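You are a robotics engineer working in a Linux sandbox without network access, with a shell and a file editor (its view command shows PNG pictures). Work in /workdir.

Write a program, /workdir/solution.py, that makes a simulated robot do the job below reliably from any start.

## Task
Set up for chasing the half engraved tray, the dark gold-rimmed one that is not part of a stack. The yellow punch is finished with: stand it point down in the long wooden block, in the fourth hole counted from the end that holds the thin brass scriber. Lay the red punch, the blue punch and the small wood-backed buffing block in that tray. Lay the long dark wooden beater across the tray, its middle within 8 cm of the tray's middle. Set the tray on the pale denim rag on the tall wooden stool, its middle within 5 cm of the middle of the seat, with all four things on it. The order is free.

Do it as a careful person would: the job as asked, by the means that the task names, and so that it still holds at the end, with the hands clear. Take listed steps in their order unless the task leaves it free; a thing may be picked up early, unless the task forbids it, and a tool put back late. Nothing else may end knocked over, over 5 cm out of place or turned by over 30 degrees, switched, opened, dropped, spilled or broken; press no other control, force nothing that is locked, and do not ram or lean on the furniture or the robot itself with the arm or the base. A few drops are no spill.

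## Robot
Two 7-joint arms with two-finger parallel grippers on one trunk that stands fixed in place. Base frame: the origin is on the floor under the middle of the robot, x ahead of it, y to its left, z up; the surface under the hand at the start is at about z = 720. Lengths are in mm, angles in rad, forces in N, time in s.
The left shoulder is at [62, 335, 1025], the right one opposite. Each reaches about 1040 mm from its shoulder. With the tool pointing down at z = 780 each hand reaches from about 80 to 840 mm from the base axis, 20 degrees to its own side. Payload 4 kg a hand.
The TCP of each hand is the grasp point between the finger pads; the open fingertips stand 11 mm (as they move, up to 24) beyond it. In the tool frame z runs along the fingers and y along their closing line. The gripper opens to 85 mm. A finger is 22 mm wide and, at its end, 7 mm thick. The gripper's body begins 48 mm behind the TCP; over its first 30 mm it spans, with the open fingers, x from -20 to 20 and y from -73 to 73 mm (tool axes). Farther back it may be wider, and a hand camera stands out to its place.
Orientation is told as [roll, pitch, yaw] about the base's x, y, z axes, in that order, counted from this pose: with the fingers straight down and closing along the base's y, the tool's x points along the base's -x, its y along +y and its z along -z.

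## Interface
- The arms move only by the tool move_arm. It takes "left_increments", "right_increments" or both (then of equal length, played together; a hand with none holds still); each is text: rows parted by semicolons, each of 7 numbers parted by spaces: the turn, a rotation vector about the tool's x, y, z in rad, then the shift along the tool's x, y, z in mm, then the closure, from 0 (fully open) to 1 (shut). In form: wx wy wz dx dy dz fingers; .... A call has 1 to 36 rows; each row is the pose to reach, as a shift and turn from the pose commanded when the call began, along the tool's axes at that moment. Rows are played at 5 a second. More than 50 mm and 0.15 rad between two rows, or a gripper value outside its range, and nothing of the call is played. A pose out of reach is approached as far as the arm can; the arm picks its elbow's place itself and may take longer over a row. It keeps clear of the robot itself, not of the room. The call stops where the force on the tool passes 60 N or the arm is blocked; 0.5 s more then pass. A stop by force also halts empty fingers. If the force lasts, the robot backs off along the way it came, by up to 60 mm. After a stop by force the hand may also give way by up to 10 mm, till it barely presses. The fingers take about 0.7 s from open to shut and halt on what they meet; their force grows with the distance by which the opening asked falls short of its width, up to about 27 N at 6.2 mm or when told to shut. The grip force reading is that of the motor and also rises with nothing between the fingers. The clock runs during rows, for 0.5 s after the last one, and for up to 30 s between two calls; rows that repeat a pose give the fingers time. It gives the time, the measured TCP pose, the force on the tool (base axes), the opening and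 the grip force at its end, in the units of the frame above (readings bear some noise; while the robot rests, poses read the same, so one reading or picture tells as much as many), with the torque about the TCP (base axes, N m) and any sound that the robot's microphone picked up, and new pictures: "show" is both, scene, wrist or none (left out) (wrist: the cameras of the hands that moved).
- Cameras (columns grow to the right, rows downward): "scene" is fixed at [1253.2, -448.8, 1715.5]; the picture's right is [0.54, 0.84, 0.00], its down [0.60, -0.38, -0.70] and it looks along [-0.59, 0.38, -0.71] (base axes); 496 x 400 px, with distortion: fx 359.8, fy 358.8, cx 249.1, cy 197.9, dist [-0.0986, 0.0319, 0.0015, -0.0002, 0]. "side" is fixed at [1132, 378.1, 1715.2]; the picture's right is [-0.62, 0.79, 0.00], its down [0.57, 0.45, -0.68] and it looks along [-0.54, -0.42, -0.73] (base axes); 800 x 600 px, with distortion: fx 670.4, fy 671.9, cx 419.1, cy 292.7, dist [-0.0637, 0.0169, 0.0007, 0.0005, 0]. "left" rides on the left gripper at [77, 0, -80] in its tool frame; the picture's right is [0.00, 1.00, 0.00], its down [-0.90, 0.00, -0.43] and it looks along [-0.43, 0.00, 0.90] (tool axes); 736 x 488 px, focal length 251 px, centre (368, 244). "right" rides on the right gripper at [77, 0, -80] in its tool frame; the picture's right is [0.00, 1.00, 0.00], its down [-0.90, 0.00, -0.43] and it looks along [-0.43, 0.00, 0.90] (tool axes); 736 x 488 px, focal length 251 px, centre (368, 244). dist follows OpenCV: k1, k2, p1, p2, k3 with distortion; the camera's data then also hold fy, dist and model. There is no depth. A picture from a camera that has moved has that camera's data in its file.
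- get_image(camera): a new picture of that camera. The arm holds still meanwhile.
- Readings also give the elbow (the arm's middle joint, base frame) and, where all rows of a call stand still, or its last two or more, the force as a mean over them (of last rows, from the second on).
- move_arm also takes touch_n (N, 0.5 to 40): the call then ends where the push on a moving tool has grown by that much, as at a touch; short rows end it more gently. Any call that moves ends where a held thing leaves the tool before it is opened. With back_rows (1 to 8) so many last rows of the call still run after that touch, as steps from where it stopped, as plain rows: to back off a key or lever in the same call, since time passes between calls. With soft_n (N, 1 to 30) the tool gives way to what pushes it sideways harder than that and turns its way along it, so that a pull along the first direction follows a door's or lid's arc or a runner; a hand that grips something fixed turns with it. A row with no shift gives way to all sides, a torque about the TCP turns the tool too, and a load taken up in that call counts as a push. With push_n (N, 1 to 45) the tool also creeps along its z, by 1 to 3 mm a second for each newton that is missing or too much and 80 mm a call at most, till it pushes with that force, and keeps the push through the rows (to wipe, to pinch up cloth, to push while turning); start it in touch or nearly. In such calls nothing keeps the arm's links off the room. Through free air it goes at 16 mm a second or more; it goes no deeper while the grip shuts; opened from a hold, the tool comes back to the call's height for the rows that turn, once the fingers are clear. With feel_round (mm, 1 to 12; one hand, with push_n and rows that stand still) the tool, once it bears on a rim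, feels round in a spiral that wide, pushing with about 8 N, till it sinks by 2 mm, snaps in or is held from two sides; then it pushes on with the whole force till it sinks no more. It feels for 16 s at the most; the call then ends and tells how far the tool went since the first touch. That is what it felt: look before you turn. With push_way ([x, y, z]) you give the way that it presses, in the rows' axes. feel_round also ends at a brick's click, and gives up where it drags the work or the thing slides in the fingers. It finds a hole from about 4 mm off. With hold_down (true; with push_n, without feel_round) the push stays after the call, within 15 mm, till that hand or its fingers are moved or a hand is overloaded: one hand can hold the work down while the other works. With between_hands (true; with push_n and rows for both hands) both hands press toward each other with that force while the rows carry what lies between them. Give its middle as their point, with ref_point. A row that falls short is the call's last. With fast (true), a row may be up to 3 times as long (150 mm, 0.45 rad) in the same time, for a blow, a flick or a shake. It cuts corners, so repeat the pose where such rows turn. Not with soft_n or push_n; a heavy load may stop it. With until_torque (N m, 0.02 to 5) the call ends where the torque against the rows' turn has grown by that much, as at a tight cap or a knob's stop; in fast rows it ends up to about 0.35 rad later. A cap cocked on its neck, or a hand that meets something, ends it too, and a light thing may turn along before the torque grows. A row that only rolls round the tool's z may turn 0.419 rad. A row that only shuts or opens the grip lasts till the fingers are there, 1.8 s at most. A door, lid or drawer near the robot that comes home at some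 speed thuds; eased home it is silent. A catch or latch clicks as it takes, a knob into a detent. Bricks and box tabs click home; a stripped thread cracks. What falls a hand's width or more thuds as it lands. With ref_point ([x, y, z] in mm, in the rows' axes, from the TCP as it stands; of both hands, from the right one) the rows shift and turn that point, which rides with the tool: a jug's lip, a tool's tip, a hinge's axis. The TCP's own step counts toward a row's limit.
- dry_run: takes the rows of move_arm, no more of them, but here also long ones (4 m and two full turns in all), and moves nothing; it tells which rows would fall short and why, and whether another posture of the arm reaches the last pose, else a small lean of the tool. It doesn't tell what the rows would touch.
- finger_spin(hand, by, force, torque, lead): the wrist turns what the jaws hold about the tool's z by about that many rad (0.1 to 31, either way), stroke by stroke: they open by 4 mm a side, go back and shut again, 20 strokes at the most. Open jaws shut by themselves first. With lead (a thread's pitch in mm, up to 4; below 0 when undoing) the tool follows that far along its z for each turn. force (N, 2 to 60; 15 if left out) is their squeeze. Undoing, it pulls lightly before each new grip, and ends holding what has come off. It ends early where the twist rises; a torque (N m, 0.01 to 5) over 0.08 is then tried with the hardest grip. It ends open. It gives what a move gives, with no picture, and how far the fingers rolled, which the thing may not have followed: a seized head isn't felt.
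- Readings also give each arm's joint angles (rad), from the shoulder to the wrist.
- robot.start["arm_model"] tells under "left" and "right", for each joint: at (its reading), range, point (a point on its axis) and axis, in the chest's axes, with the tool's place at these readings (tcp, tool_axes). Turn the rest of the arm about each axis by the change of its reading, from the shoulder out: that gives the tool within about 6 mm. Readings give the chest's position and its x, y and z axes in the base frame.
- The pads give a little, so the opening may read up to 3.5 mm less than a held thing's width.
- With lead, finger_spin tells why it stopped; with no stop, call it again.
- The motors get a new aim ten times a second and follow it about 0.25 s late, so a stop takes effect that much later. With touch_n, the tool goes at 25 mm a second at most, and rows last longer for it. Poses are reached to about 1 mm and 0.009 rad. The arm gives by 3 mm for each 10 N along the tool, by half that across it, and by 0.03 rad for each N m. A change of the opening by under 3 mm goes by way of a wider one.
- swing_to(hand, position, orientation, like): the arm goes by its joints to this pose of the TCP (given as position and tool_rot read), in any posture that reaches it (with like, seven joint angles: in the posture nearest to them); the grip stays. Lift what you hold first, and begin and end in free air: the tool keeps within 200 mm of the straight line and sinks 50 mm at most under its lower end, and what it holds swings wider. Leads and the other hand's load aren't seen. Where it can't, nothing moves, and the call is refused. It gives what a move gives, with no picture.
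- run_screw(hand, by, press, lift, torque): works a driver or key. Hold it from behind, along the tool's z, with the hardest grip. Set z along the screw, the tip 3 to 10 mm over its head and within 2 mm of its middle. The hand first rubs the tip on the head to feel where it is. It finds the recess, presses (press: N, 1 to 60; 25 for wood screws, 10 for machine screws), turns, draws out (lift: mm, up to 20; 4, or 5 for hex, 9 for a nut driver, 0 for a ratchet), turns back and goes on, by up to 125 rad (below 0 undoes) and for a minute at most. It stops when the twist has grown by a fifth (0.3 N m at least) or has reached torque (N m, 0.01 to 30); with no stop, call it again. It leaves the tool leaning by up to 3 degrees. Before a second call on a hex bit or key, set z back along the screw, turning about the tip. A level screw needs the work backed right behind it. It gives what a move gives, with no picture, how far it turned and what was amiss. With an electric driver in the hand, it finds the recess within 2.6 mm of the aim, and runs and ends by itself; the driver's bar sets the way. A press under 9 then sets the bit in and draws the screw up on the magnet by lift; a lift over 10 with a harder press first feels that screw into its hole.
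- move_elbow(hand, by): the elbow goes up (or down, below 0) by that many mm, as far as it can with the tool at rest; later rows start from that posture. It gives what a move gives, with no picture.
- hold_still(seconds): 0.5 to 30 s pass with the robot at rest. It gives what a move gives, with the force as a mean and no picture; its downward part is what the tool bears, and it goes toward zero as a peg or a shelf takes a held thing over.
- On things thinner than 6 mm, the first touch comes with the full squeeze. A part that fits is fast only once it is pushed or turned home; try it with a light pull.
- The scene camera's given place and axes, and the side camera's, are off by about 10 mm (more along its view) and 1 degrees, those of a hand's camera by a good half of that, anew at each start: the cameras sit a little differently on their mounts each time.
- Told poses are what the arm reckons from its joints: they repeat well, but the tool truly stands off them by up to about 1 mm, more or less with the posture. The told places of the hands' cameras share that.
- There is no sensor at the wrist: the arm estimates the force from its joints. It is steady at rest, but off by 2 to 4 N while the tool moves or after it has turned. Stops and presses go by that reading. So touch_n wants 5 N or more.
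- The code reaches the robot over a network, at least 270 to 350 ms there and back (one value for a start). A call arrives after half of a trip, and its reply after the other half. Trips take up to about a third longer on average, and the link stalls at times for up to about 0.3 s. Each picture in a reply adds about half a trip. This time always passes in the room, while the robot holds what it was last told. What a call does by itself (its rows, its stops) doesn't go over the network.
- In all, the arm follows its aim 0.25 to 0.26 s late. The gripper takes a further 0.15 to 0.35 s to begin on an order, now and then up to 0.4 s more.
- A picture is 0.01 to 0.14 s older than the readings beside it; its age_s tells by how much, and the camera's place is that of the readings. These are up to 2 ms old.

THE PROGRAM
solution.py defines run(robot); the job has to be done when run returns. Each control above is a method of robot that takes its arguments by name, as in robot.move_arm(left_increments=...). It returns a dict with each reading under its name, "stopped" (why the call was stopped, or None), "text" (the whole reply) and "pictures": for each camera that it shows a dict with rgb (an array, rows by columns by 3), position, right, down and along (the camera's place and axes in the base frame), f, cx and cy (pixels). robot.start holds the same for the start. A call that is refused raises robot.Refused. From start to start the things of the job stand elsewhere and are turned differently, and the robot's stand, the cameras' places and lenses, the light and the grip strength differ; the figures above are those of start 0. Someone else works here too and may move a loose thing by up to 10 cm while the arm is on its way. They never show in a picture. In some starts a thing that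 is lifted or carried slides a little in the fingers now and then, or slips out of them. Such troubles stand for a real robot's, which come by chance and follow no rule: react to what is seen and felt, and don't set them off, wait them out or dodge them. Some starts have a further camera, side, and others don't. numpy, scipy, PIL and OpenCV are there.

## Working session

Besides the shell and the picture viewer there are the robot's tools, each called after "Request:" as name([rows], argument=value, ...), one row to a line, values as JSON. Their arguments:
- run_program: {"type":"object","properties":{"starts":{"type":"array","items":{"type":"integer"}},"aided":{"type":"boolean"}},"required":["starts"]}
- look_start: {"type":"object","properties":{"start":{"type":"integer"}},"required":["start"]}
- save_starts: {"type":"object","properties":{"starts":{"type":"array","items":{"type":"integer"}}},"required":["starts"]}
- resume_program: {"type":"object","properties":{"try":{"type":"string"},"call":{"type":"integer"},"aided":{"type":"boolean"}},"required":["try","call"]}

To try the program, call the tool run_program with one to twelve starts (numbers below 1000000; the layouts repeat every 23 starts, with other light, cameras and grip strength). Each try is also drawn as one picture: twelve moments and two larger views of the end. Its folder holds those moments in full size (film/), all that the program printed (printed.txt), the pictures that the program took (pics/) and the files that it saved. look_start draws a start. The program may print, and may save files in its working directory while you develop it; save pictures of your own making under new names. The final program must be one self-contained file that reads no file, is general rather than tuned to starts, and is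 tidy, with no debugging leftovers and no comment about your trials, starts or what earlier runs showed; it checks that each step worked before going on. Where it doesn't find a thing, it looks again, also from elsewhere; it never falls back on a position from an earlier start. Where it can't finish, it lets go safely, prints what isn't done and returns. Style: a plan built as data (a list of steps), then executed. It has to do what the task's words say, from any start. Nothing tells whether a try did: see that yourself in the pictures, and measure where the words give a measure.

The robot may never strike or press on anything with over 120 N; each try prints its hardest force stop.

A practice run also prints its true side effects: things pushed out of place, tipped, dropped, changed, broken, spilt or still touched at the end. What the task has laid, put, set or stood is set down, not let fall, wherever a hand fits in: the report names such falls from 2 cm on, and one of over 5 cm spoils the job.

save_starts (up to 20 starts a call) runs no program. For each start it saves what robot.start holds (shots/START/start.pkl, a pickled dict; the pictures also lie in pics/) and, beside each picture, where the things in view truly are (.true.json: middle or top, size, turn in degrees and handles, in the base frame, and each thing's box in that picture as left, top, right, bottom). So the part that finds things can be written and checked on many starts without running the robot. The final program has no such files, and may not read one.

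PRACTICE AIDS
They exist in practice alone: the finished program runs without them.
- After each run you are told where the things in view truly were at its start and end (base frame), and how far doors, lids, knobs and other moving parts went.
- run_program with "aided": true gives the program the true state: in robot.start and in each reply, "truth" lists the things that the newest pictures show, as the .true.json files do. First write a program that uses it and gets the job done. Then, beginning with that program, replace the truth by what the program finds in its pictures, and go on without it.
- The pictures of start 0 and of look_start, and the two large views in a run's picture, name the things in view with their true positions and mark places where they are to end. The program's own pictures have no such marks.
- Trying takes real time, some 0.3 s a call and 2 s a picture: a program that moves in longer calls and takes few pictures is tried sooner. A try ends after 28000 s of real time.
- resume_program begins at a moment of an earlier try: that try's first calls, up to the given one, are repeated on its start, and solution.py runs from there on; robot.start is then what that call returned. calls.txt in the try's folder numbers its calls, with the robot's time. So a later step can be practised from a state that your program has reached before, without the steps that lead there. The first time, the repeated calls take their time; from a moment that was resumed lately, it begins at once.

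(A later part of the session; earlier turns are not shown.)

```bash
cd /workdir; ls; wc -l src/*.py; cat src/a_geo.py src/b_view.py
```

```text
cal.pkl
dev.py
e1.py
e2.py
e3.py
e4.py
e5.py
e6.py
e7.py
e8.py
e9.py
ed.py
fake.py
fall.sh
lg.py
log.py
log.txt
mk.sh
mont.py
pics
runs
shots
solution.py
src
src_v1
start0
t1.py
t10.py
t2.py
t3.py
t4.py
t5.py
t6.py
t7.py
t8.py
t9.py
tab.py
util.py
v
xlib.py
  114 src/a_geo.py
  172 src/b_view.py
  457 src/c_find.py
  280 src/d_body.py
  188 src/e_goals.py
  597 src/f_work.py
 1808 total
import collections
import contextlib
import functools
import itertools
from dataclasses import dataclass, field, replace

import cv2
import numpy as np
from scipy import ndimage, optimize
from scipy.spatial import cKDTree
from scipy.spatial.transform import Rotation

# ------------------------------------------------------------------ geometry
# A pose is a 4 x 4 matrix in the base frame. Lengths are in mm, named angles in degrees.

UP = np.array([0.0, 0.0, 1.0])
TOOL_DOWN = np.diag([-1.0, 1.0, -1.0])


def vec(*values):
    return np.array(values, float)


def unit(v):
    return v / np.linalg.norm(v)


def pose(place=(0, 0, 0), axes=np.eye(3)):
    T = np.eye(4)
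    T[:3, :3], T[:3, 3] = axes, place
    return T


def inverse(T):
    return pose(-T[:3, :3].T @ T[:3, 3], T[:3, :3].T)


def shifted(T, by):
    return pose(T[:3, 3] + by, T[:3, :3])


def carry(T, points):
    return np.asarray(points, float) @ T[:3, :3].T + T[:3, 3]


def carry_spheres(T, spheres):
    return np.column_stack([carry(T, spheres[:, :3]), spheres[:, 3]])


def turn(rotation_vector):
    return cv2.Rodrigues(np.asarray(rotation_vector, float))[0]


def turn_of(axes):
    return Rotation.from_matrix(axes).as_rotvec()


def about(axis, degrees):
    return turn(np.eye(3)["xyz".index(axis)] * np.radians(degrees))


def heading(degrees):
    return vec(np.cos(np.radians(degrees)), np.sin(np.radians(degrees)), 0)


def bearing(v):
    return np.degrees(np.arctan2(v[1], v[0]))


def wrapped(degrees):
    return (degrees + 180) % 360 - 180


def level(place, yaw=0.0):
    return pose(place, about("z", yaw))


def leaning(yaw, lean):
    """Tool axes that lean from straight down toward the bearing yaw, where the camera is too."""
    return about("z", yaw) @ about("y", -lean) @ about("x", 180)


def flat_distance(a, b):
    return float(np.hypot(a[0] - b[0], a[1] - b[1]))


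def chain(start, end, count, radius):
    """Spheres (x, y, z, radius) in a line."""
    return [[*p, radius] for p in np.linspace(start, end, count)]


def finger_reach(gap):
    """How far the fingertips stand beyond the TCP at this opening."""
    return 24 - 57 * (1 - np.sqrt(1 - (gap / 114 - 0.103) ** 2))


def hand_spheres(gap):
    """The gripper, its camera and the wrist as spheres in the tool frame."""
    y, tip = gap / 2, finger_reach(gap)
    knuckle = (55 + gap / 12, -63 - gap / 3.6)
    side = [[0, 40, -80, 16], [0, 15, -86, 24]]
    side += chain((16, 22, -78), (-16, 22, -78), 2, 14) + chain((10, 13, -58), (-10, 13, -58), 2, 10)
    for x in (-7, 0, 7):
        side += chain((x, y + 4, tip - 4), (x, y + 4, tip - 34), 5, 4)
    for x in (-1, 1):
        side += chain((7 * x, y + 10, tip - 30), (7 * x, y + 25, tip - 51), 3, 7)
        side += chain((6 * x, y + 25, tip - 51), (6 * x, *knuckle), 5, 7.5)[1:]
        side += chain((13 * x, y + 8, tip - 45), (13 * x, 13, -77), 4, 7)
    side += [[77, 12, -92, 20], [58, 28, -155, 25]]
    middle = [[16, 0, -78, 15], [-16, 0, -78, 15], [0, 0, -108, 40], [50, 0, -112, 22]]
    middle += chain((10, 0, -58), (-10, 0, -58), 2, 10) + chain((0, 0, -150), (0, 0, -310), 5, 48)
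    return np.vstack([side, np.array(side) * (1, -1, 1, 1), middle])


# ------------------------------------------------------------------ pictures

NOMINAL_TABLE = 720.0


class Patch:
    """A level grid of places, onto which pictures are mapped as seen from straight above."""

    def __init__(self, centre, half, step):
        self.step = step
        counts = np.ceil(np.broadcast_to(half, 2) / step).astype(int)
        self.corner = vec(centre[0], centre[1]) - counts * step
        self.shape = tuple(2 * counts + 1)
        self.xy = self.place(np.moveaxis(np.indices(self.shape), 0, -1))

    def place(self, cell):
        return self.corner + np.asarray(cell, float) * self.step

    def at_height(self, z):
        return np.dstack([self.xy, np.broadcast_to(z, self.shape)])


def ramp(values, start, end):
    return np.clip((values - start) / (end - start), 0, 1)


# How well a pixel fits each look, from log(red / green), log(green / blue) and log brightness,
# all three counted from the table's colour.
LOOKS = {
    "yellow": lambda rg, gb, light: ramp(gb, 0.35, 0.9) * ramp(rg, 0.7, 0.45) * ramp(light, -0.9, -0.6),
    "red": lambda rg, gb, light: ramp(rg, 0.45, 1.0) * ramp(gb, 0.4, 0.1),
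    "blue": lambda rg, gb, light: ramp(rg + gb, -0.45, -0.9) * ramp(light, 0.1, -0.2),
    "gold": lambda rg, gb, light: ramp(gb, 0.12, 0.5) * ramp(rg, 0.7, 0.45),
    "wood": lambda rg, gb, light: ramp(rg, 0.09, 0.17) * ramp(gb, 0.03, 0.13) * ramp(rg + gb, 0.85, 0.6),
    "brown": lambda rg, gb, light: ramp(rg - 0.35 * gb, 0.02, 0.07) * ramp(rg, 0.4, 0.25) * ramp(light, -1.2, -0.85),
    "denim": lambda rg, gb, light: ramp(rg, -0.03, -0.07) * ramp(gb, -0.02, -0.07) * ramp(light, -0.4, -0.1),
    "brass": lambda rg, gb, light: ramp(gb, 0.3, 0.55) * ramp(rg, 0.7, 0.45),
    "dark": lambda rg, gb, light: ramp(light, -0.55, -1.2),
    "light": lambda rg, gb, light: ramp(light, -0.9, 0.2),
}


@dataclass(eq=False)
class Camera:
    """What is learnt about a hand camera: its offset from the told mount, and its colour cast."""
    mount: np.ndarray = field(default_factory=lambda: np.zeros(6))
    table_colour: np.ndarray = None


class View:
    """A picture from a hand camera. Its pose follows the mount correction as that is refined."""

    def __init__(self, picture, camera, blockers):
        axes = np.column_stack([picture[k] for k in ("right", "down", "along")])
        self.told = pose(picture["position"], Rotation.from_matrix(axes).as_matrix())
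        self.camera, self.blockers, self.looks = camera, blockers, {}
        self.focal, self.centre = picture["f"], vec(picture["cx"], picture["cy"])
        self.rgb = np.asarray(picture["rgb"], np.float32) + 4
        self.grey = np.log(self.rgb.mean(axis=2))
        self.mask()
        if camera.table_colour is None:
            colours, seen = self.sample(Patch((500, 0), (250, 500), 5).at_height(NOMINAL_TABLE), self.rgb)
            camera.table_colour = np.median(colours[seen], axis=0)

    @property
    def pose(self):
        return self.told @ pose(self.camera.mount[:3], turn(self.camera.mount[3:]))

    @property
    def place(self):
        return self.pose[:3, 3]

    def mask(self):
        """Marks as unseen the pixels that the robot's own spheres cover."""
        height, width = self.rgb.shape[:2]
        rays = self.rays(np.dstack(np.meshgrid(np.arange(1.5, width, 4), np.arange(1.5, height, 4))))
        rays /= np.linalg.norm(rays, axis=2, keepdims=True)
        toward, radii = self.blockers[:, :3] - self.place, self.blockers[:, 3] + 3
        tangents = (toward ** 2).sum(axis=1) - radii ** 2
        outside = tangents > 30 ** 2
        clear = (rays @ toward[outside].T < np.sqrt(tangents[outside])).all(axis=2)
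        self.clear = cv2.resize(cv2.erode(clear.astype(np.float32), np.ones((3, 3))), (width, height))

    def rays(self, pixels):
        T = self.pose
        return (np.asarray(pixels) - self.centre) / self.focal @ T[:3, :2].T + T[:3, 2]

    def project(self, points):
        local = carry(inverse(self.pose), points)
        return self.centre + self.focal * local[..., :2] / np.maximum(local[..., 2:], 1e-3)

    def on_plane(self, pixels, z):
        """Where the rays through these pixels meet the height z."""
        place, rays = self.place, self.rays(pixels)
        return place + rays * ((z - place[2]) / rays[..., 2])[..., None]

    def look(self, name):
        if name not in self.looks:
            r, g, b = np.moveaxis(np.log(blur(self.rgb, 0.7) / self.camera.table_colour), 2, 0)
            self.looks[name] = blur(LOOKS[name](r - g, g - b, (r + g + b) / 3), 0.7)
        return self.looks[name]

    def sample(self, points, image):
        """The image's values at a 2D array of points, and whether each of them is seen."""
        pixels = np.clip(self.project(points), -9, 9999).astype(np.float32)
        values = cv2.remap(image, pixels, None, cv2.INTER_LINEAR, borderMode=cv2.BORDER_REPLICATE)
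        return values, cv2.remap(self.clear, pixels, None, cv2.INTER_LINEAR) > 0.99


def blur(image, sigma):
    return cv2.GaussianBlur(np.asarray(image, np.float32), (0, 0), sigma)


def peak_of(scores):
    """The best cell of a score map, to a fraction of a cell, and its score."""
    cell = np.unravel_index(np.argmax(scores), scores.shape)
    fine = vec(*cell)
    for axis, step in enumerate(np.eye(2, dtype=int)):
        if 0 < cell[axis] < scores.shape[axis] - 1:
            a, b, c = (scores[tuple(cell + k * step)] for k in (-1, 0, 1))
            fine[axis] += 0.5 * (a - c) / min(a - 2 * b + c, -1e-9)
    return fine, float(scores[cell])


def grain(view, patch, z):
    """The fine texture of the plane z, free of shading, and where it is seen."""
    grey, seen = view.sample(patch.at_height(z), view.grey)
    return np.clip(blur(grey, 0.8) - blur(grey, 5), -0.06, 0.06), seen


def calibrate(views, table):
    """Corrects the camera mounts until all views agree on the table top. Gives the table's height."""
    mounts = [camera.mount for camera in dict.fromkeys(view.camera for view in views)]
    patch, size = Patch((560, 0), (380, 720), 2.0), 14

    def pairs_of_pixels(reach):
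        maps = [grain(view, patch, table) for view in views]
        whole = [ndimage.minimum_filter(seen, 2 * size + 9, mode="constant") for _, seen in maps]
        edge, found = size + reach, []
        cells = list(itertools.product(*(range(edge, n - edge, 16) for n in patch.shape)))
        for a, b in itertools.combinations(range(len(views)), 2):
            places = []
            for i, j in cells:
                if whole[a][i, j] and whole[b][i, j]:
                    piece = maps[a][0][i - size:i + size + 1, j - size:j + size + 1]
                    around = maps[b][0][i - edge:i + edge + 1, j - edge:j + edge + 1]
                    cell, score = peak_of(cv2.matchTemplate(around, piece, cv2.TM_CCOEFF_NORMED))
                    if score > 0.7 and np.abs(cell - reach).max() < reach - 0.5:
                        places.append([[*patch.place((i, j)), table], [*patch.place(cell - reach + (i, j)), table]])
            if places:
                places = np.array(places)
                found.append([(views[v], views[v].project(places[:, k])) for k, v in enumerate((a, b))])
        return found

    def misfit(x, matches):
        for mount, values in zip(mounts, x[1:].reshape(-1, 6)):
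            mount[:] = values * (1, 1, 1, 0.002, 0.002, 0.002)
        gaps = [(a.on_plane(u, x[0]) - b.on_plane(v, x[0]))[:, :2].ravel() for (a, u), (b, v) in matches]
        return np.concatenate([*gaps, [(x[0] - NOMINAL_TABLE) / 3], x[1:] / 8])

    x = np.r_[table, np.concatenate([m / (1, 1, 1, 0.002, 0.002, 0.002) for m in mounts])]
    for reach, scales in ((16, (5.0, 1.5)), (4, (0.7,))):
        matches = pairs_of_pixels(reach)
        for scale in scales:
            x = optimize.least_squares(misfit, x, args=(matches,), loss="cauchy", f_scale=scale, max_nfev=25).x
        table = x[0]
        misfit(x, matches)
    for view in views:
        view.mask()
    return table
```

```bash
cd /workdir; cat src/c_find.py
```

```text
# ------------------------------------------------------------------ the things
# A thing's frame has its origin in the middle, x along its length (toward a punch's point) and z up.

YELLOW, RED, BLUE = "yellow punch", "red punch", "blue punch"
BUFFER, BEATER, TRAY, BLOCK, SEAT = "buffing block", "beater", "tray", "punch block", "seat"
PUNCHES = (YELLOW, RED, BLUE)
THINGS = (TRAY, BLOCK, *PUNCHES, BUFFER, BEATER)    # what others rest on comes first

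HOLES = np.linspace(-100, 100, 6)       # along the block, from the scriber's end
HOLE_DEPTH = 34.0
TRAY_RADIUS, TRAY_FLOOR_RADIUS = 161.0, 105.0
TRAY_PROFILE = ((0, 105, 127, 152, 161), (-10, -10, -5, 16, 21))     # radius, height of the inner face


def area(xs, ys, z=0.0):
    return np.array([(x, y, z) for x in xs for y in ys], float)


def span(half, step):
    return np.linspace(-half, half, int(2 * half / step) + 1)


def outline(half_x, half_y, offsets, step, z=0.0):
    """Points along a rectangle's sides, moved outward by each of the offsets."""
    sides = [area(span(half_x, step), (-half_y - d, half_y + d), z) for d in offsets]
    ends = [area((-half_x - d, half_x + d), span(half_y, step), z) for d in offsets]
    return np.vstack(sides + ends)


def rings(radii, z, count=72):
    return np.array([heading(a) * r + UP * z for r in radii for a in np.arange(count) * 360 / count])


def spheres(points, radius):
    return np.column_stack([points, np.full(len(points), radius)])


@dataclass(frozen=True, eq=False)
class Kind:
    """The shape and looks of a thing as it lies."""
    name: str
    half: tuple         # half of the length, width and height
    cues: tuple         # (look, points in the thing's frame, weight); the first one marks the thing
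    body: np.ndarray    # spheres that fill it
    least: float = 0.5  # the lowest score at which it counts as seen


def punch_kind(name, colour):
    sleeve = span(20, 2.5) + 3.5
    return Kind(name, (48, 6.5, 6.5), (
        (colour, area(sleeve, span(5.5, 1.3)), 1.0),
        (colour, area(sleeve, (-10.5, -9, -7.5, 7.5, 9, 10.5)), -0.6),
        (colour, area((-24, -22, -20, 27, 29, 31), (-4, 0, 4)), -0.4),
        ("light", area(range(-42, -22, 3), (-2.5, 0, 2.5)), -0.35),
        ("light", area(range(29, 42, 2), (-1.5, 0, 1.5)), 0.25),
    ), spheres(area(span(42, 7), [0]), 6.3), least=0.4)


def filling(half, radius):
    """Spheres that fill a box."""
    return spheres(np.array(list(itertools.product(*(span(h - radius, 1.2 * radius) if h - radius > 0.6 * radius else
                                                     np.unique([radius - h, h - radius]) for h in half)))), radius)


def buffer_kind(width, height):
    return Kind(BUFFER, (35, width, height), (
        ("wood", area(span(33, 4), span(width - 1.5, 3), height - 9), 1.0),
        ("wood", outline(35, width, (2, 5, 8), 5, height - 9), -1.0),
    ), filling((35, width, height), 9), least=0.55)


def beater_kind(width, height):
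    z = height - 12
    return Kind(BEATER, (179, width, height), (
        ("brown", area(span(168, 8), span(width - 3.5, 5), z), 1.0),
        ("brown", area(span(165, 10), np.outer((-1, 1), width + vec(2.5, 5.5, 9.5)).ravel(), z), -0.6),
        ("brown", area((-192, -187, -182, 182, 187, 192), (-10, 0, 10), z), -0.2),
        ("brown", area((-176, -171, -166, 166, 171, 176), (-10, 0, 10), z), 0.2),
    ), filling((179, width, height), 15), least=0.6)


def around_holes(points):
    return np.vstack([points + (x, 0, 0) for x in HOLES])


KINDS = {kind.name: kind for kind in (
    punch_kind(YELLOW, "yellow"),
    punch_kind(RED, "red"),
    punch_kind(BLUE, "blue"),
    buffer_kind(22.5, 17),
    beater_kind(23.5, 15),
    Kind(BLOCK, (130, 36, 21), (
        ("wood", area(span(126, 9), (-33, -25, -15, 15, 25, 33), 21), 0.6),
        ("wood", area(span(126, 9), (-43, -39, 39, 43), 21), -0.2),
        ("wood", area((-160, -150, -140, -134, 134, 140, 150, 160), span(30, 10), 21), -0.3),
        ("wood", area((-126, -120, -114, 114, 120, 126), span(30, 10), 21), 0.3),
        ("dark", around_holes(outline(6, 6, (1.5, 0, -3), 4, 21)), 0.8),
        ("dark", around_holes(outline(6, 6, (3.5, 5), 4, 21)), -0.8),
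    ), np.empty((0, 4)), least=0.8),
    Kind(TRAY, (161, 161, 21), (
        ("gold", np.vstack([rings([155], 17), rings([157.5], 19), rings([160], 20)]), 1.0),
        ("gold", rings((163, 165), 20), -0.7),
        ("gold", rings((144, 148), 11), -0.3),
    ), np.vstack([spheres(rings([r], z, 48), 8) for r, z in ((153, 13), (122, -3), (85, -12.5))]), least=0.15),
)}

# Other ways in which a thing may come to lie when it falls.
TUMBLED = {
    BUFFER: [buffer_kind(17, 22.5)],
    BEATER: [beater_kind(15, 23.5)],
}


def standing(T):
    return T[2, 0] < -0.7


def upright(place, facing):
    """The frame of a punch that stands point down, its z toward the bearing `facing`."""
    return pose(place, about("z", facing) @ about("y", 90))


def box_distance(T, half):
    def distance(points):
        out = np.abs(carry(inverse(T), points)) - half
        return np.linalg.norm(np.maximum(out, 0), axis=-1) + np.minimum(out.max(axis=-1), 0)
    return distance


def post_distance(centre, radius, top):
    """Distance to something round that reaches up to top(r) at the radius r."""
    def distance(points):
        r = np.linalg.norm(points[..., :2] - centre[:2], axis=-1)
        out, above = r - radius, points[..., 2] - top(r)
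        return np.hypot(np.maximum(out, 0), np.maximum(above, 0)) + np.minimum(np.maximum(out, above), 0)
    return distance


def spheres_distance(balls):
    tree = cKDTree(balls[:, :3])

    def distance(points):
        gaps, nearest = tree.query(points, k=3)
        return (gaps - balls[nearest, 3]).min(axis=-1)
    return distance


class Scene:
    """Where things are believed to be."""

    def __init__(self):
        self.table = NOMINAL_TABLE
        self.poses = {}
        self.kinds = dict(KINDS)
        self.scores = {}            # of the sightings that the poses come from
        self.doubtful = set()       # things whose pose a look has yet to confirm
        self.fallen = set()         # things that have slipped from the fingers and not been set down since
        self.block_read = False     # whether the block's frame is known to point away from the scriber
        self.tools = []             # frames, in the block's frame, of the other tools that stand in it
        self.seat_half = None       # half of the seat's length and width
        self.stacks = []            # (x, y, top) of the stacks of trays
        self.bare = None            # a place on the table that is free of anything but the tray

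    def knows(self, name):
        return name in self.poses and name not in self.doubtful

    def place(self, name):
        return self.poses[name][:3, 3]

    def riders(self):
        """The things that go along when the tray is lifted."""
        return [name for name in (*PUNCHES, BUFFER, BEATER)
                if name in self.poses and flat_distance(self.place(name), self.place(TRAY)) < TRAY_RADIUS - 15]

    def hole(self, number):
        """The middle of a hole's mouth, counted from 1 at the scriber's end."""
        return carry(self.poses[BLOCK], (HOLES[number - 1], 0, KINDS[BLOCK].half[2]))

    def ground(self, name, xy):
        """The height of what the named thing could lie on at these places."""
        points = np.concatenate([xy, np.zeros_like(xy[..., :1])], axis=-1)
        height = np.full(xy.shape[:-1], self.table)
        supports = {TRAY: [SEAT], BLOCK: [], BUFFER: [SEAT, TRAY], BEATER: [SEAT, TRAY]}
        for support in supports.get(name, [BLOCK, SEAT, TRAY]):
            if support in self.poses:
                T, half = self.poses[support], (*self.seat_half, 0) if support == SEAT else KINDS[support].half
                local = carry(inverse(T), points)
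                if support == TRAY:
                    r = np.linalg.norm(local[..., :2], axis=-1)
                    height = np.where(r < TRAY_RADIUS + 2, T[2, 3] + np.interp(r, *TRAY_PROFILE), height)
                else:
                    height = np.where((np.abs(local[..., :2]) < half[:2]).all(axis=-1), T[2, 3] + half[2], height)
        return height

    def resting(self, kind, spots):
        """The poses in which a thing would lie at these spots (x, y, yaw)."""
        name, (length, _, thickness) = kind.name, kind.half
        along = np.linspace(0.1, 1, 30) * (length - 4 if name not in (TRAY, BLOCK) else 1)
        ahead = np.column_stack([np.cos(np.radians(spots[:, 2])), np.sin(np.radians(spots[:, 2]))])
        props = []
        for side in (-1, 1):
            heights = self.ground(name, spots[:, None, :2] + side * along[:, None] * ahead[:, None])
            props.append((along[np.argmax(heights + 1e-3 * along, axis=1)], heights.max(axis=1)))
        (back, low), (front, high) = props
        slope = np.clip((high - low) / (back + front), -0.6, 0.6)
        poses = levels(spots, low + slope * back + thickness)
        poses[:, :3, :3] = poses[:, :3, :3] @ Rotation.from_rotvec(np.outer(-np.arctan(slope), (0, 1, 0))).as_matrix()
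        return poses

    def obstacles(self):
        """Distance functions of everything that is known to stand in the way, by name."""
        found = {"table": lambda points: points[..., 2] - self.table}
        for name, T in self.poses.items():
            if name == TRAY:
                found[name] = post_distance(T[:3, 3], TRAY_RADIUS, lambda r, z=T[2, 3]: z + np.interp(r, *TRAY_PROFILE))
            elif name == SEAT:
                found[name] = box_distance(shifted(T, -400 * UP), (*np.add(self.seat_half, (20, 60)), 400))
            else:
                found[name] = box_distance(T, self.kinds[name].half)
        for i, tool in enumerate(self.tools):
            found[f"tool {i}"] = box_distance(self.poses[BLOCK] @ tool, (45, 7, 7))
        for i, stack in enumerate(self.stacks):
            found[f"stack {i}"] = post_distance(stack, TRAY_RADIUS + 25, lambda r, z=stack[2]: z + 15)
        return found


# ------------------------------------------------------------------ finding things

def levels(spots, heights):
    poses = np.tile(np.eye(4), (len(spots), 1, 1))
    poses[:, :3, :3] = Rotation.from_rotvec(np.outer(np.radians(spots[:, 2]), UP)).as_matrix()
    poses[:, :2, 3], poses[:, 2, 3] = spots[:, :2], heights
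    return poses


def scores(cues, poses, views):
    """How well the cues fit the views at each of the poses. What is mostly hidden scores less."""
    total, visible = 0.0, None
    for look, points, weight in cues:
        places = np.einsum("mij,nj->mni", poses[:, :3, :3], points) + poses[:, None, :3, 3]
        samples = [view.sample(places, view.look(look)) for view in views]
        count = sum(seen.sum(axis=1) for _, seen in samples)
        total = total + weight * sum((values * seen).sum(axis=1) for values, seen in samples) / np.maximum(count, 1)
        if visible is None:
            visible = np.any([seen for _, seen in samples], axis=0).mean(axis=1)
    return total * ramp(visible, 0.3, 0.6)


def climb(score, start, steps, rounds=40):
    """A pattern search for the best score near start."""
    moves = np.array(list(itertools.product(*[(0, -1, 1) if s else (0,) for s in steps]))) * steps
    best, scale = np.array(start, float), 1.0
    for _ in range(rounds):
        tried = score(best + scale * moves)
        pick = int(np.argmax(tried))
        best = best + scale * moves[pick]
        scale *= 0.5 if pick == 0 else 1.0
        if scale < 0.04:
            break
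    return best, float(tried[pick])


def look_map(views, look, points):
    """A look, averaged over the views that see each of the points."""
    samples = [view.sample(points, view.look(look)) for view in views]
    return (sum(values * seen for values, seen in samples) / np.maximum(sum(seen for _, seen in samples), 1)).astype(np.float32)


def summits(values, patch, count, apart):
    """The places of the highest local maxima of a map."""
    cells = np.argwhere((values == ndimage.maximum_filter(values, int(apart / patch.step) | 1)) & (values > 0.08))
    return patch.place(cells[np.argsort(-values[tuple(cells.T)])[:count]])


def rim_map(views, patch, z):
    """For each place, how much of a gold rim goes round it at the height z."""
    n = int(TRAY_RADIUS / patch.step) + 2
    ring = ramp(np.abs(np.hypot(*(np.indices((2 * n + 1,) * 2) - n)) * patch.step - 157), 4 + patch.step, 3)
    return cv2.filter2D(look_map(views, "gold", patch.at_height(z)), -1, ring / ring.sum(), borderType=cv2.BORDER_CONSTANT)


Sighting = collections.namedtuple("Sighting", "score kind pose")


def find_lying(scene, kind, views, near, reach):
    """The best fit for a thing that lies within reach of the place near."""
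    name, (length, width, thickness) = kind.name, kind.half
    patch = Patch(near, np.add(reach, length), 3.0 if name in PUNCHES else 4.0)
    if name == TRAY:
        supports = {scene.table, scene.place(SEAT)[2] if SEAT in scene.poses else scene.table}
        likely = np.max([rim_map(views, patch, z + 40) for z in supports], axis=0)
        yaws, slides, steps = [0], np.zeros(1), (3, 3, 0)
    else:
        look, points, _ = kind.cues[0]
        marked = look_map(views, look, patch.at_height(scene.ground(name, patch.xy) + thickness + points[0, 2]))
        likely = blur(marked, 0.8 * width / patch.step) - blur(marked, 2 * width / patch.step)
        yaws = np.arange(0, 360 if name in PUNCHES else 180, 6 if length > 100 else 15)
        step = min(0.5 * width, 6)
        slides, steps = span(length, step), (step, step, np.degrees(step / length))
    spots = np.array([[(*xy, yaw) for yaw in yaws] for xy in summits(likely, patch, 30, 30)])
    if not len(spots):
        return Sighting(0.0, kind, None)

    def score(tried):
        poses = scene.resting(kind, tried)
        beyond = np.maximum(np.abs(tried[:, :2] - near[:2]) - reach, 0).sum(axis=1)
        return scores(kind.cues, poses, views) - 0.5 * np.abs(poses[:, 2, 0]) - 0.004 * beyond

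    def settle(spot):
        for _ in range(2):
            line = spot + np.outer(slides, heading(spot[2]))
            spot, best = climb(score, line[np.argmax(score(line))], steps)
        return spot, best

    first = score(spots.reshape(-1, 3)).reshape(spots.shape[:2])
    seeds = [spots[i, first[i].argmax()] for i in np.argsort(-first.max(axis=1))[:4]]
    if name in scene.poses:
        seeds.append(vec(*scene.place(name)[:2], bearing(scene.poses[name][:3, 0])))
    spot, best = max(map(settle, seeds), key=lambda fit: fit[1])
    return Sighting(best, kind, scene.resting(kind, spot[None])[0])


def find_standing(scene, kind, views):
    """The best fit for a punch that stands, or leans, in one of the block's holes."""
    cues = [(look, points[points[:, 0] < 8], weight) for look, points, weight in kind.cues[:4]]
    fits = []
    for number in range(1, len(HOLES) + 1):
        pivot = scene.hole(number) - 7 * UP

        def leaned(leans, view):
            frame = upright((0, 0, kind.half[0] - HOLE_DEPTH + 7), bearing(view.place - pivot))
            return np.array([pose(pivot, turn(np.radians([*lean, 0]))) @ frame for lean in leans])

        def score(leans):
            return sum(scores(cues, leaned(leans, v), [v]) for v in views) / len(views) - 0.0005 * (leans ** 2).sum(axis=1) + 0.15

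        lean, best = climb(score, (0, 0), (5, 5), rounds=8)
        fits.append(Sighting(best, kind, leaned([lean], views[0])[0]))
    return max(fits, key=lambda fit: fit.score)


def find(scene, name, views, near, reach):
    """The sighting of a thing that the views show near that place, or None."""
    kinds = [KINDS[name], *TUMBLED.get(name, [])] if name in scene.fallen else [scene.kinds[name]]
    fits = [find_lying(scene, kind, views, near, reach) for kind in kinds]
    if name in PUNCHES and BLOCK in scene.poses and flat_distance(scene.place(BLOCK), near) < np.max(reach) + 130:
        fits.append(find_standing(scene, KINDS[name], views))
    best = max(fits, key=lambda fit: fit.score)
    find.score = best.score
    return best if best.score > best.kind.least else None


def in_plain_view(scene, name, view):
    """Whether a thing, where it is believed to be, would be near and all but unhidden in the view."""
    marks = carry(scene.poses[name], scene.kinds[name].cues[0][1][::3])
    toward = view.place - scene.place(name)
    if np.linalg.norm(toward) > 470 or unit(toward)[2] < 0.6:
        return False
    seen = view.sample(marks[None], view.grey)[1][0]
    if standing(scene.poses[name]):
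        return seen.all()
    sight_lines = marks + np.linspace(0.04, 1, 40)[:, None, None] * (view.place - marks)
    for other, distance in scene.obstacles().items():
        if other != name:
            seen &= distance(sight_lines).min(axis=0) > 0
    return seen.mean() > 0.8


def read_block(scene, views):
    """Points the block's frame away from the scriber's end and notes the other tools in it.
    False if the scriber cannot be told in these views."""
    def tool_in(x, lean):
        return pose((x, 0, 21 - HOLE_DEPTH), turn(np.radians([*lean, 0]))) @ upright((0, 0, 79), 0)

    leans = [lean for lean in itertools.product(range(-21, 22, 3), repeat=2) if np.hypot(*lean) < 23]
    shaft = area(span(35, 5), [0])
    ends = []
    for x in (HOLES[0], HOLES[-1]):
        frames = np.array([tool_in(x, lean) for lean in leans])
        brass = [scores([("brass", shaft, 1.0)], scene.poses[BLOCK] @ frames, [view]) for view in views]
        agreed = np.mean(brass, axis=0)
        ends.append((agreed.max(), frames[agreed.argmax()]))
    read_block.ends = [e[0] for e in ends]
    (weak, _), (strong, scriber) = sorted(ends, key=lambda end: end[0])
    if strong < 0.25 or strong < 1.6 * weak:
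        return False
    if scriber[0, 3] > 0:
        scene.poses[BLOCK], scriber = scene.poses[BLOCK] @ level((0, 0, 0), 180), level((0, 0, 0), 180) @ scriber
    scene.tools = [scriber]
    for number in range(2, len(HOLES) + 1):
        mouth = level(scene.hole(number), bearing(scene.poses[BLOCK][:3, 0]))[None]
        empty = max(scores([("dark", area(span(5, 2), span(5, 2)), 1.0)], mouth, [view])[0] for view in views)
        known = any(flat_distance(scene.place(n), mouth[0, :3, 3]) < 15 for n in PUNCHES if n in scene.poses)
        read_block.ends.append(empty)
        if empty < 0.7 and not known:
            scene.tools.append(upright((HOLES[number - 1], 0, 39), 0))
    return True


def find_stacks(scene, views):
    """The tall stacks of trays, as (x, y, top)."""
    patch, rims = Patch((600, 0), (550, 1100), 6.0), []
    for z in np.arange(scene.table + 100, scene.table + 450, 7):
        cell, score = peak_of(rim_map(views, patch, z))
        rims.append((score, *patch.place(cell), z))
    least, stacks = max(0.2, 0.7 * max(rims)[0]), []
    for score, *place in reversed(rims):
        if score > least and all(flat_distance(place, other) > TRAY_RADIUS for other in stacks):
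            stacks.append(vec(*place))
    return stacks


def denim_patches(views):
    """The middles of denim-coloured patches that stand high above the table, placed by stereo."""
    for view in views:
        denim = cv2.erode((view.look("denim") * view.clear > 0.7).astype(np.uint8), np.ones((7, 7), np.uint8))
        count, labels, stats, _ = cv2.connectedComponentsWithStats(denim)
        for label in sorted(range(1, count), key=lambda i: -stats[i, cv2.CC_STAT_AREA])[:3]:
            rows, columns = np.nonzero(cv2.dilate((labels == label).astype(np.uint8), np.ones((9, 9), np.uint8)))
            pixels = np.column_stack([columns, rows])[None, ::1 + len(rows) // 3000]
            own = view.grey[pixels[..., 1], pixels[..., 0]]

            def agreement(z):
                samples = [other.sample(view.on_plane(pixels, z), other.grey) for other in views if other is not view]
                return max(np.corrcoef(own[seen], grey[seen])[0, 1] if seen.mean() > 0.5 else 0 for grey, seen in samples)

            if len(rows) > 1500 and view.rays(pixels)[..., 2].max() < -0.1:
                z = max(np.arange(NOMINAL_TABLE + 150, view.place[2] - 100, 4.0), key=agreement, default=NOMINAL_TABLE)
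                z = max(z + span(4, 0.5), key=agreement)
                if agreement(z) > 0.6:
                    yield view.on_plane(pixels, z)[0].mean(axis=0)


def find_seat(views):
    """The top of the stool and its half sizes, from the bare wood round the rag; or None."""
    for rag in denim_patches(views):
        patch = Patch(rag, 380, 2.0)

        def agreed(look):
            samples = [view.sample(patch.at_height(rag[2]), view.look(look)) for view in views]
            least = np.min([np.where(seen, values, 1) for values, seen in samples], axis=0)
            return (least > 0.45) & (sum(seen for _, seen in samples) >= 2)

        wood = agreed("brown")
        top = cv2.morphologyEx((wood | agreed("denim")).astype(np.uint8), cv2.MORPH_CLOSE, np.ones((5, 5), np.uint8))
        top = cv2.morphologyEx(top, cv2.MORPH_OPEN, cv2.getStructuringElement(cv2.MORPH_ELLIPSE, (15, 15)))
        labels = cv2.connectedComponents(top)[1]
        wood &= (labels == labels[patch.shape[0] // 2, patch.shape[1] // 2]) & (labels > 0)
        if wood.sum() * patch.step ** 2 > 8000:
            middle, (length, width), yaw = cv2.minAreaRect(patch.xy[wood].astype(np.float32))
            if length < width:
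                length, width, yaw = width, length, yaw + 90
            if width > 150 and length < 480:
                return level((*middle, rag[2]), yaw), (length / 2, width / 2)
    return None
```

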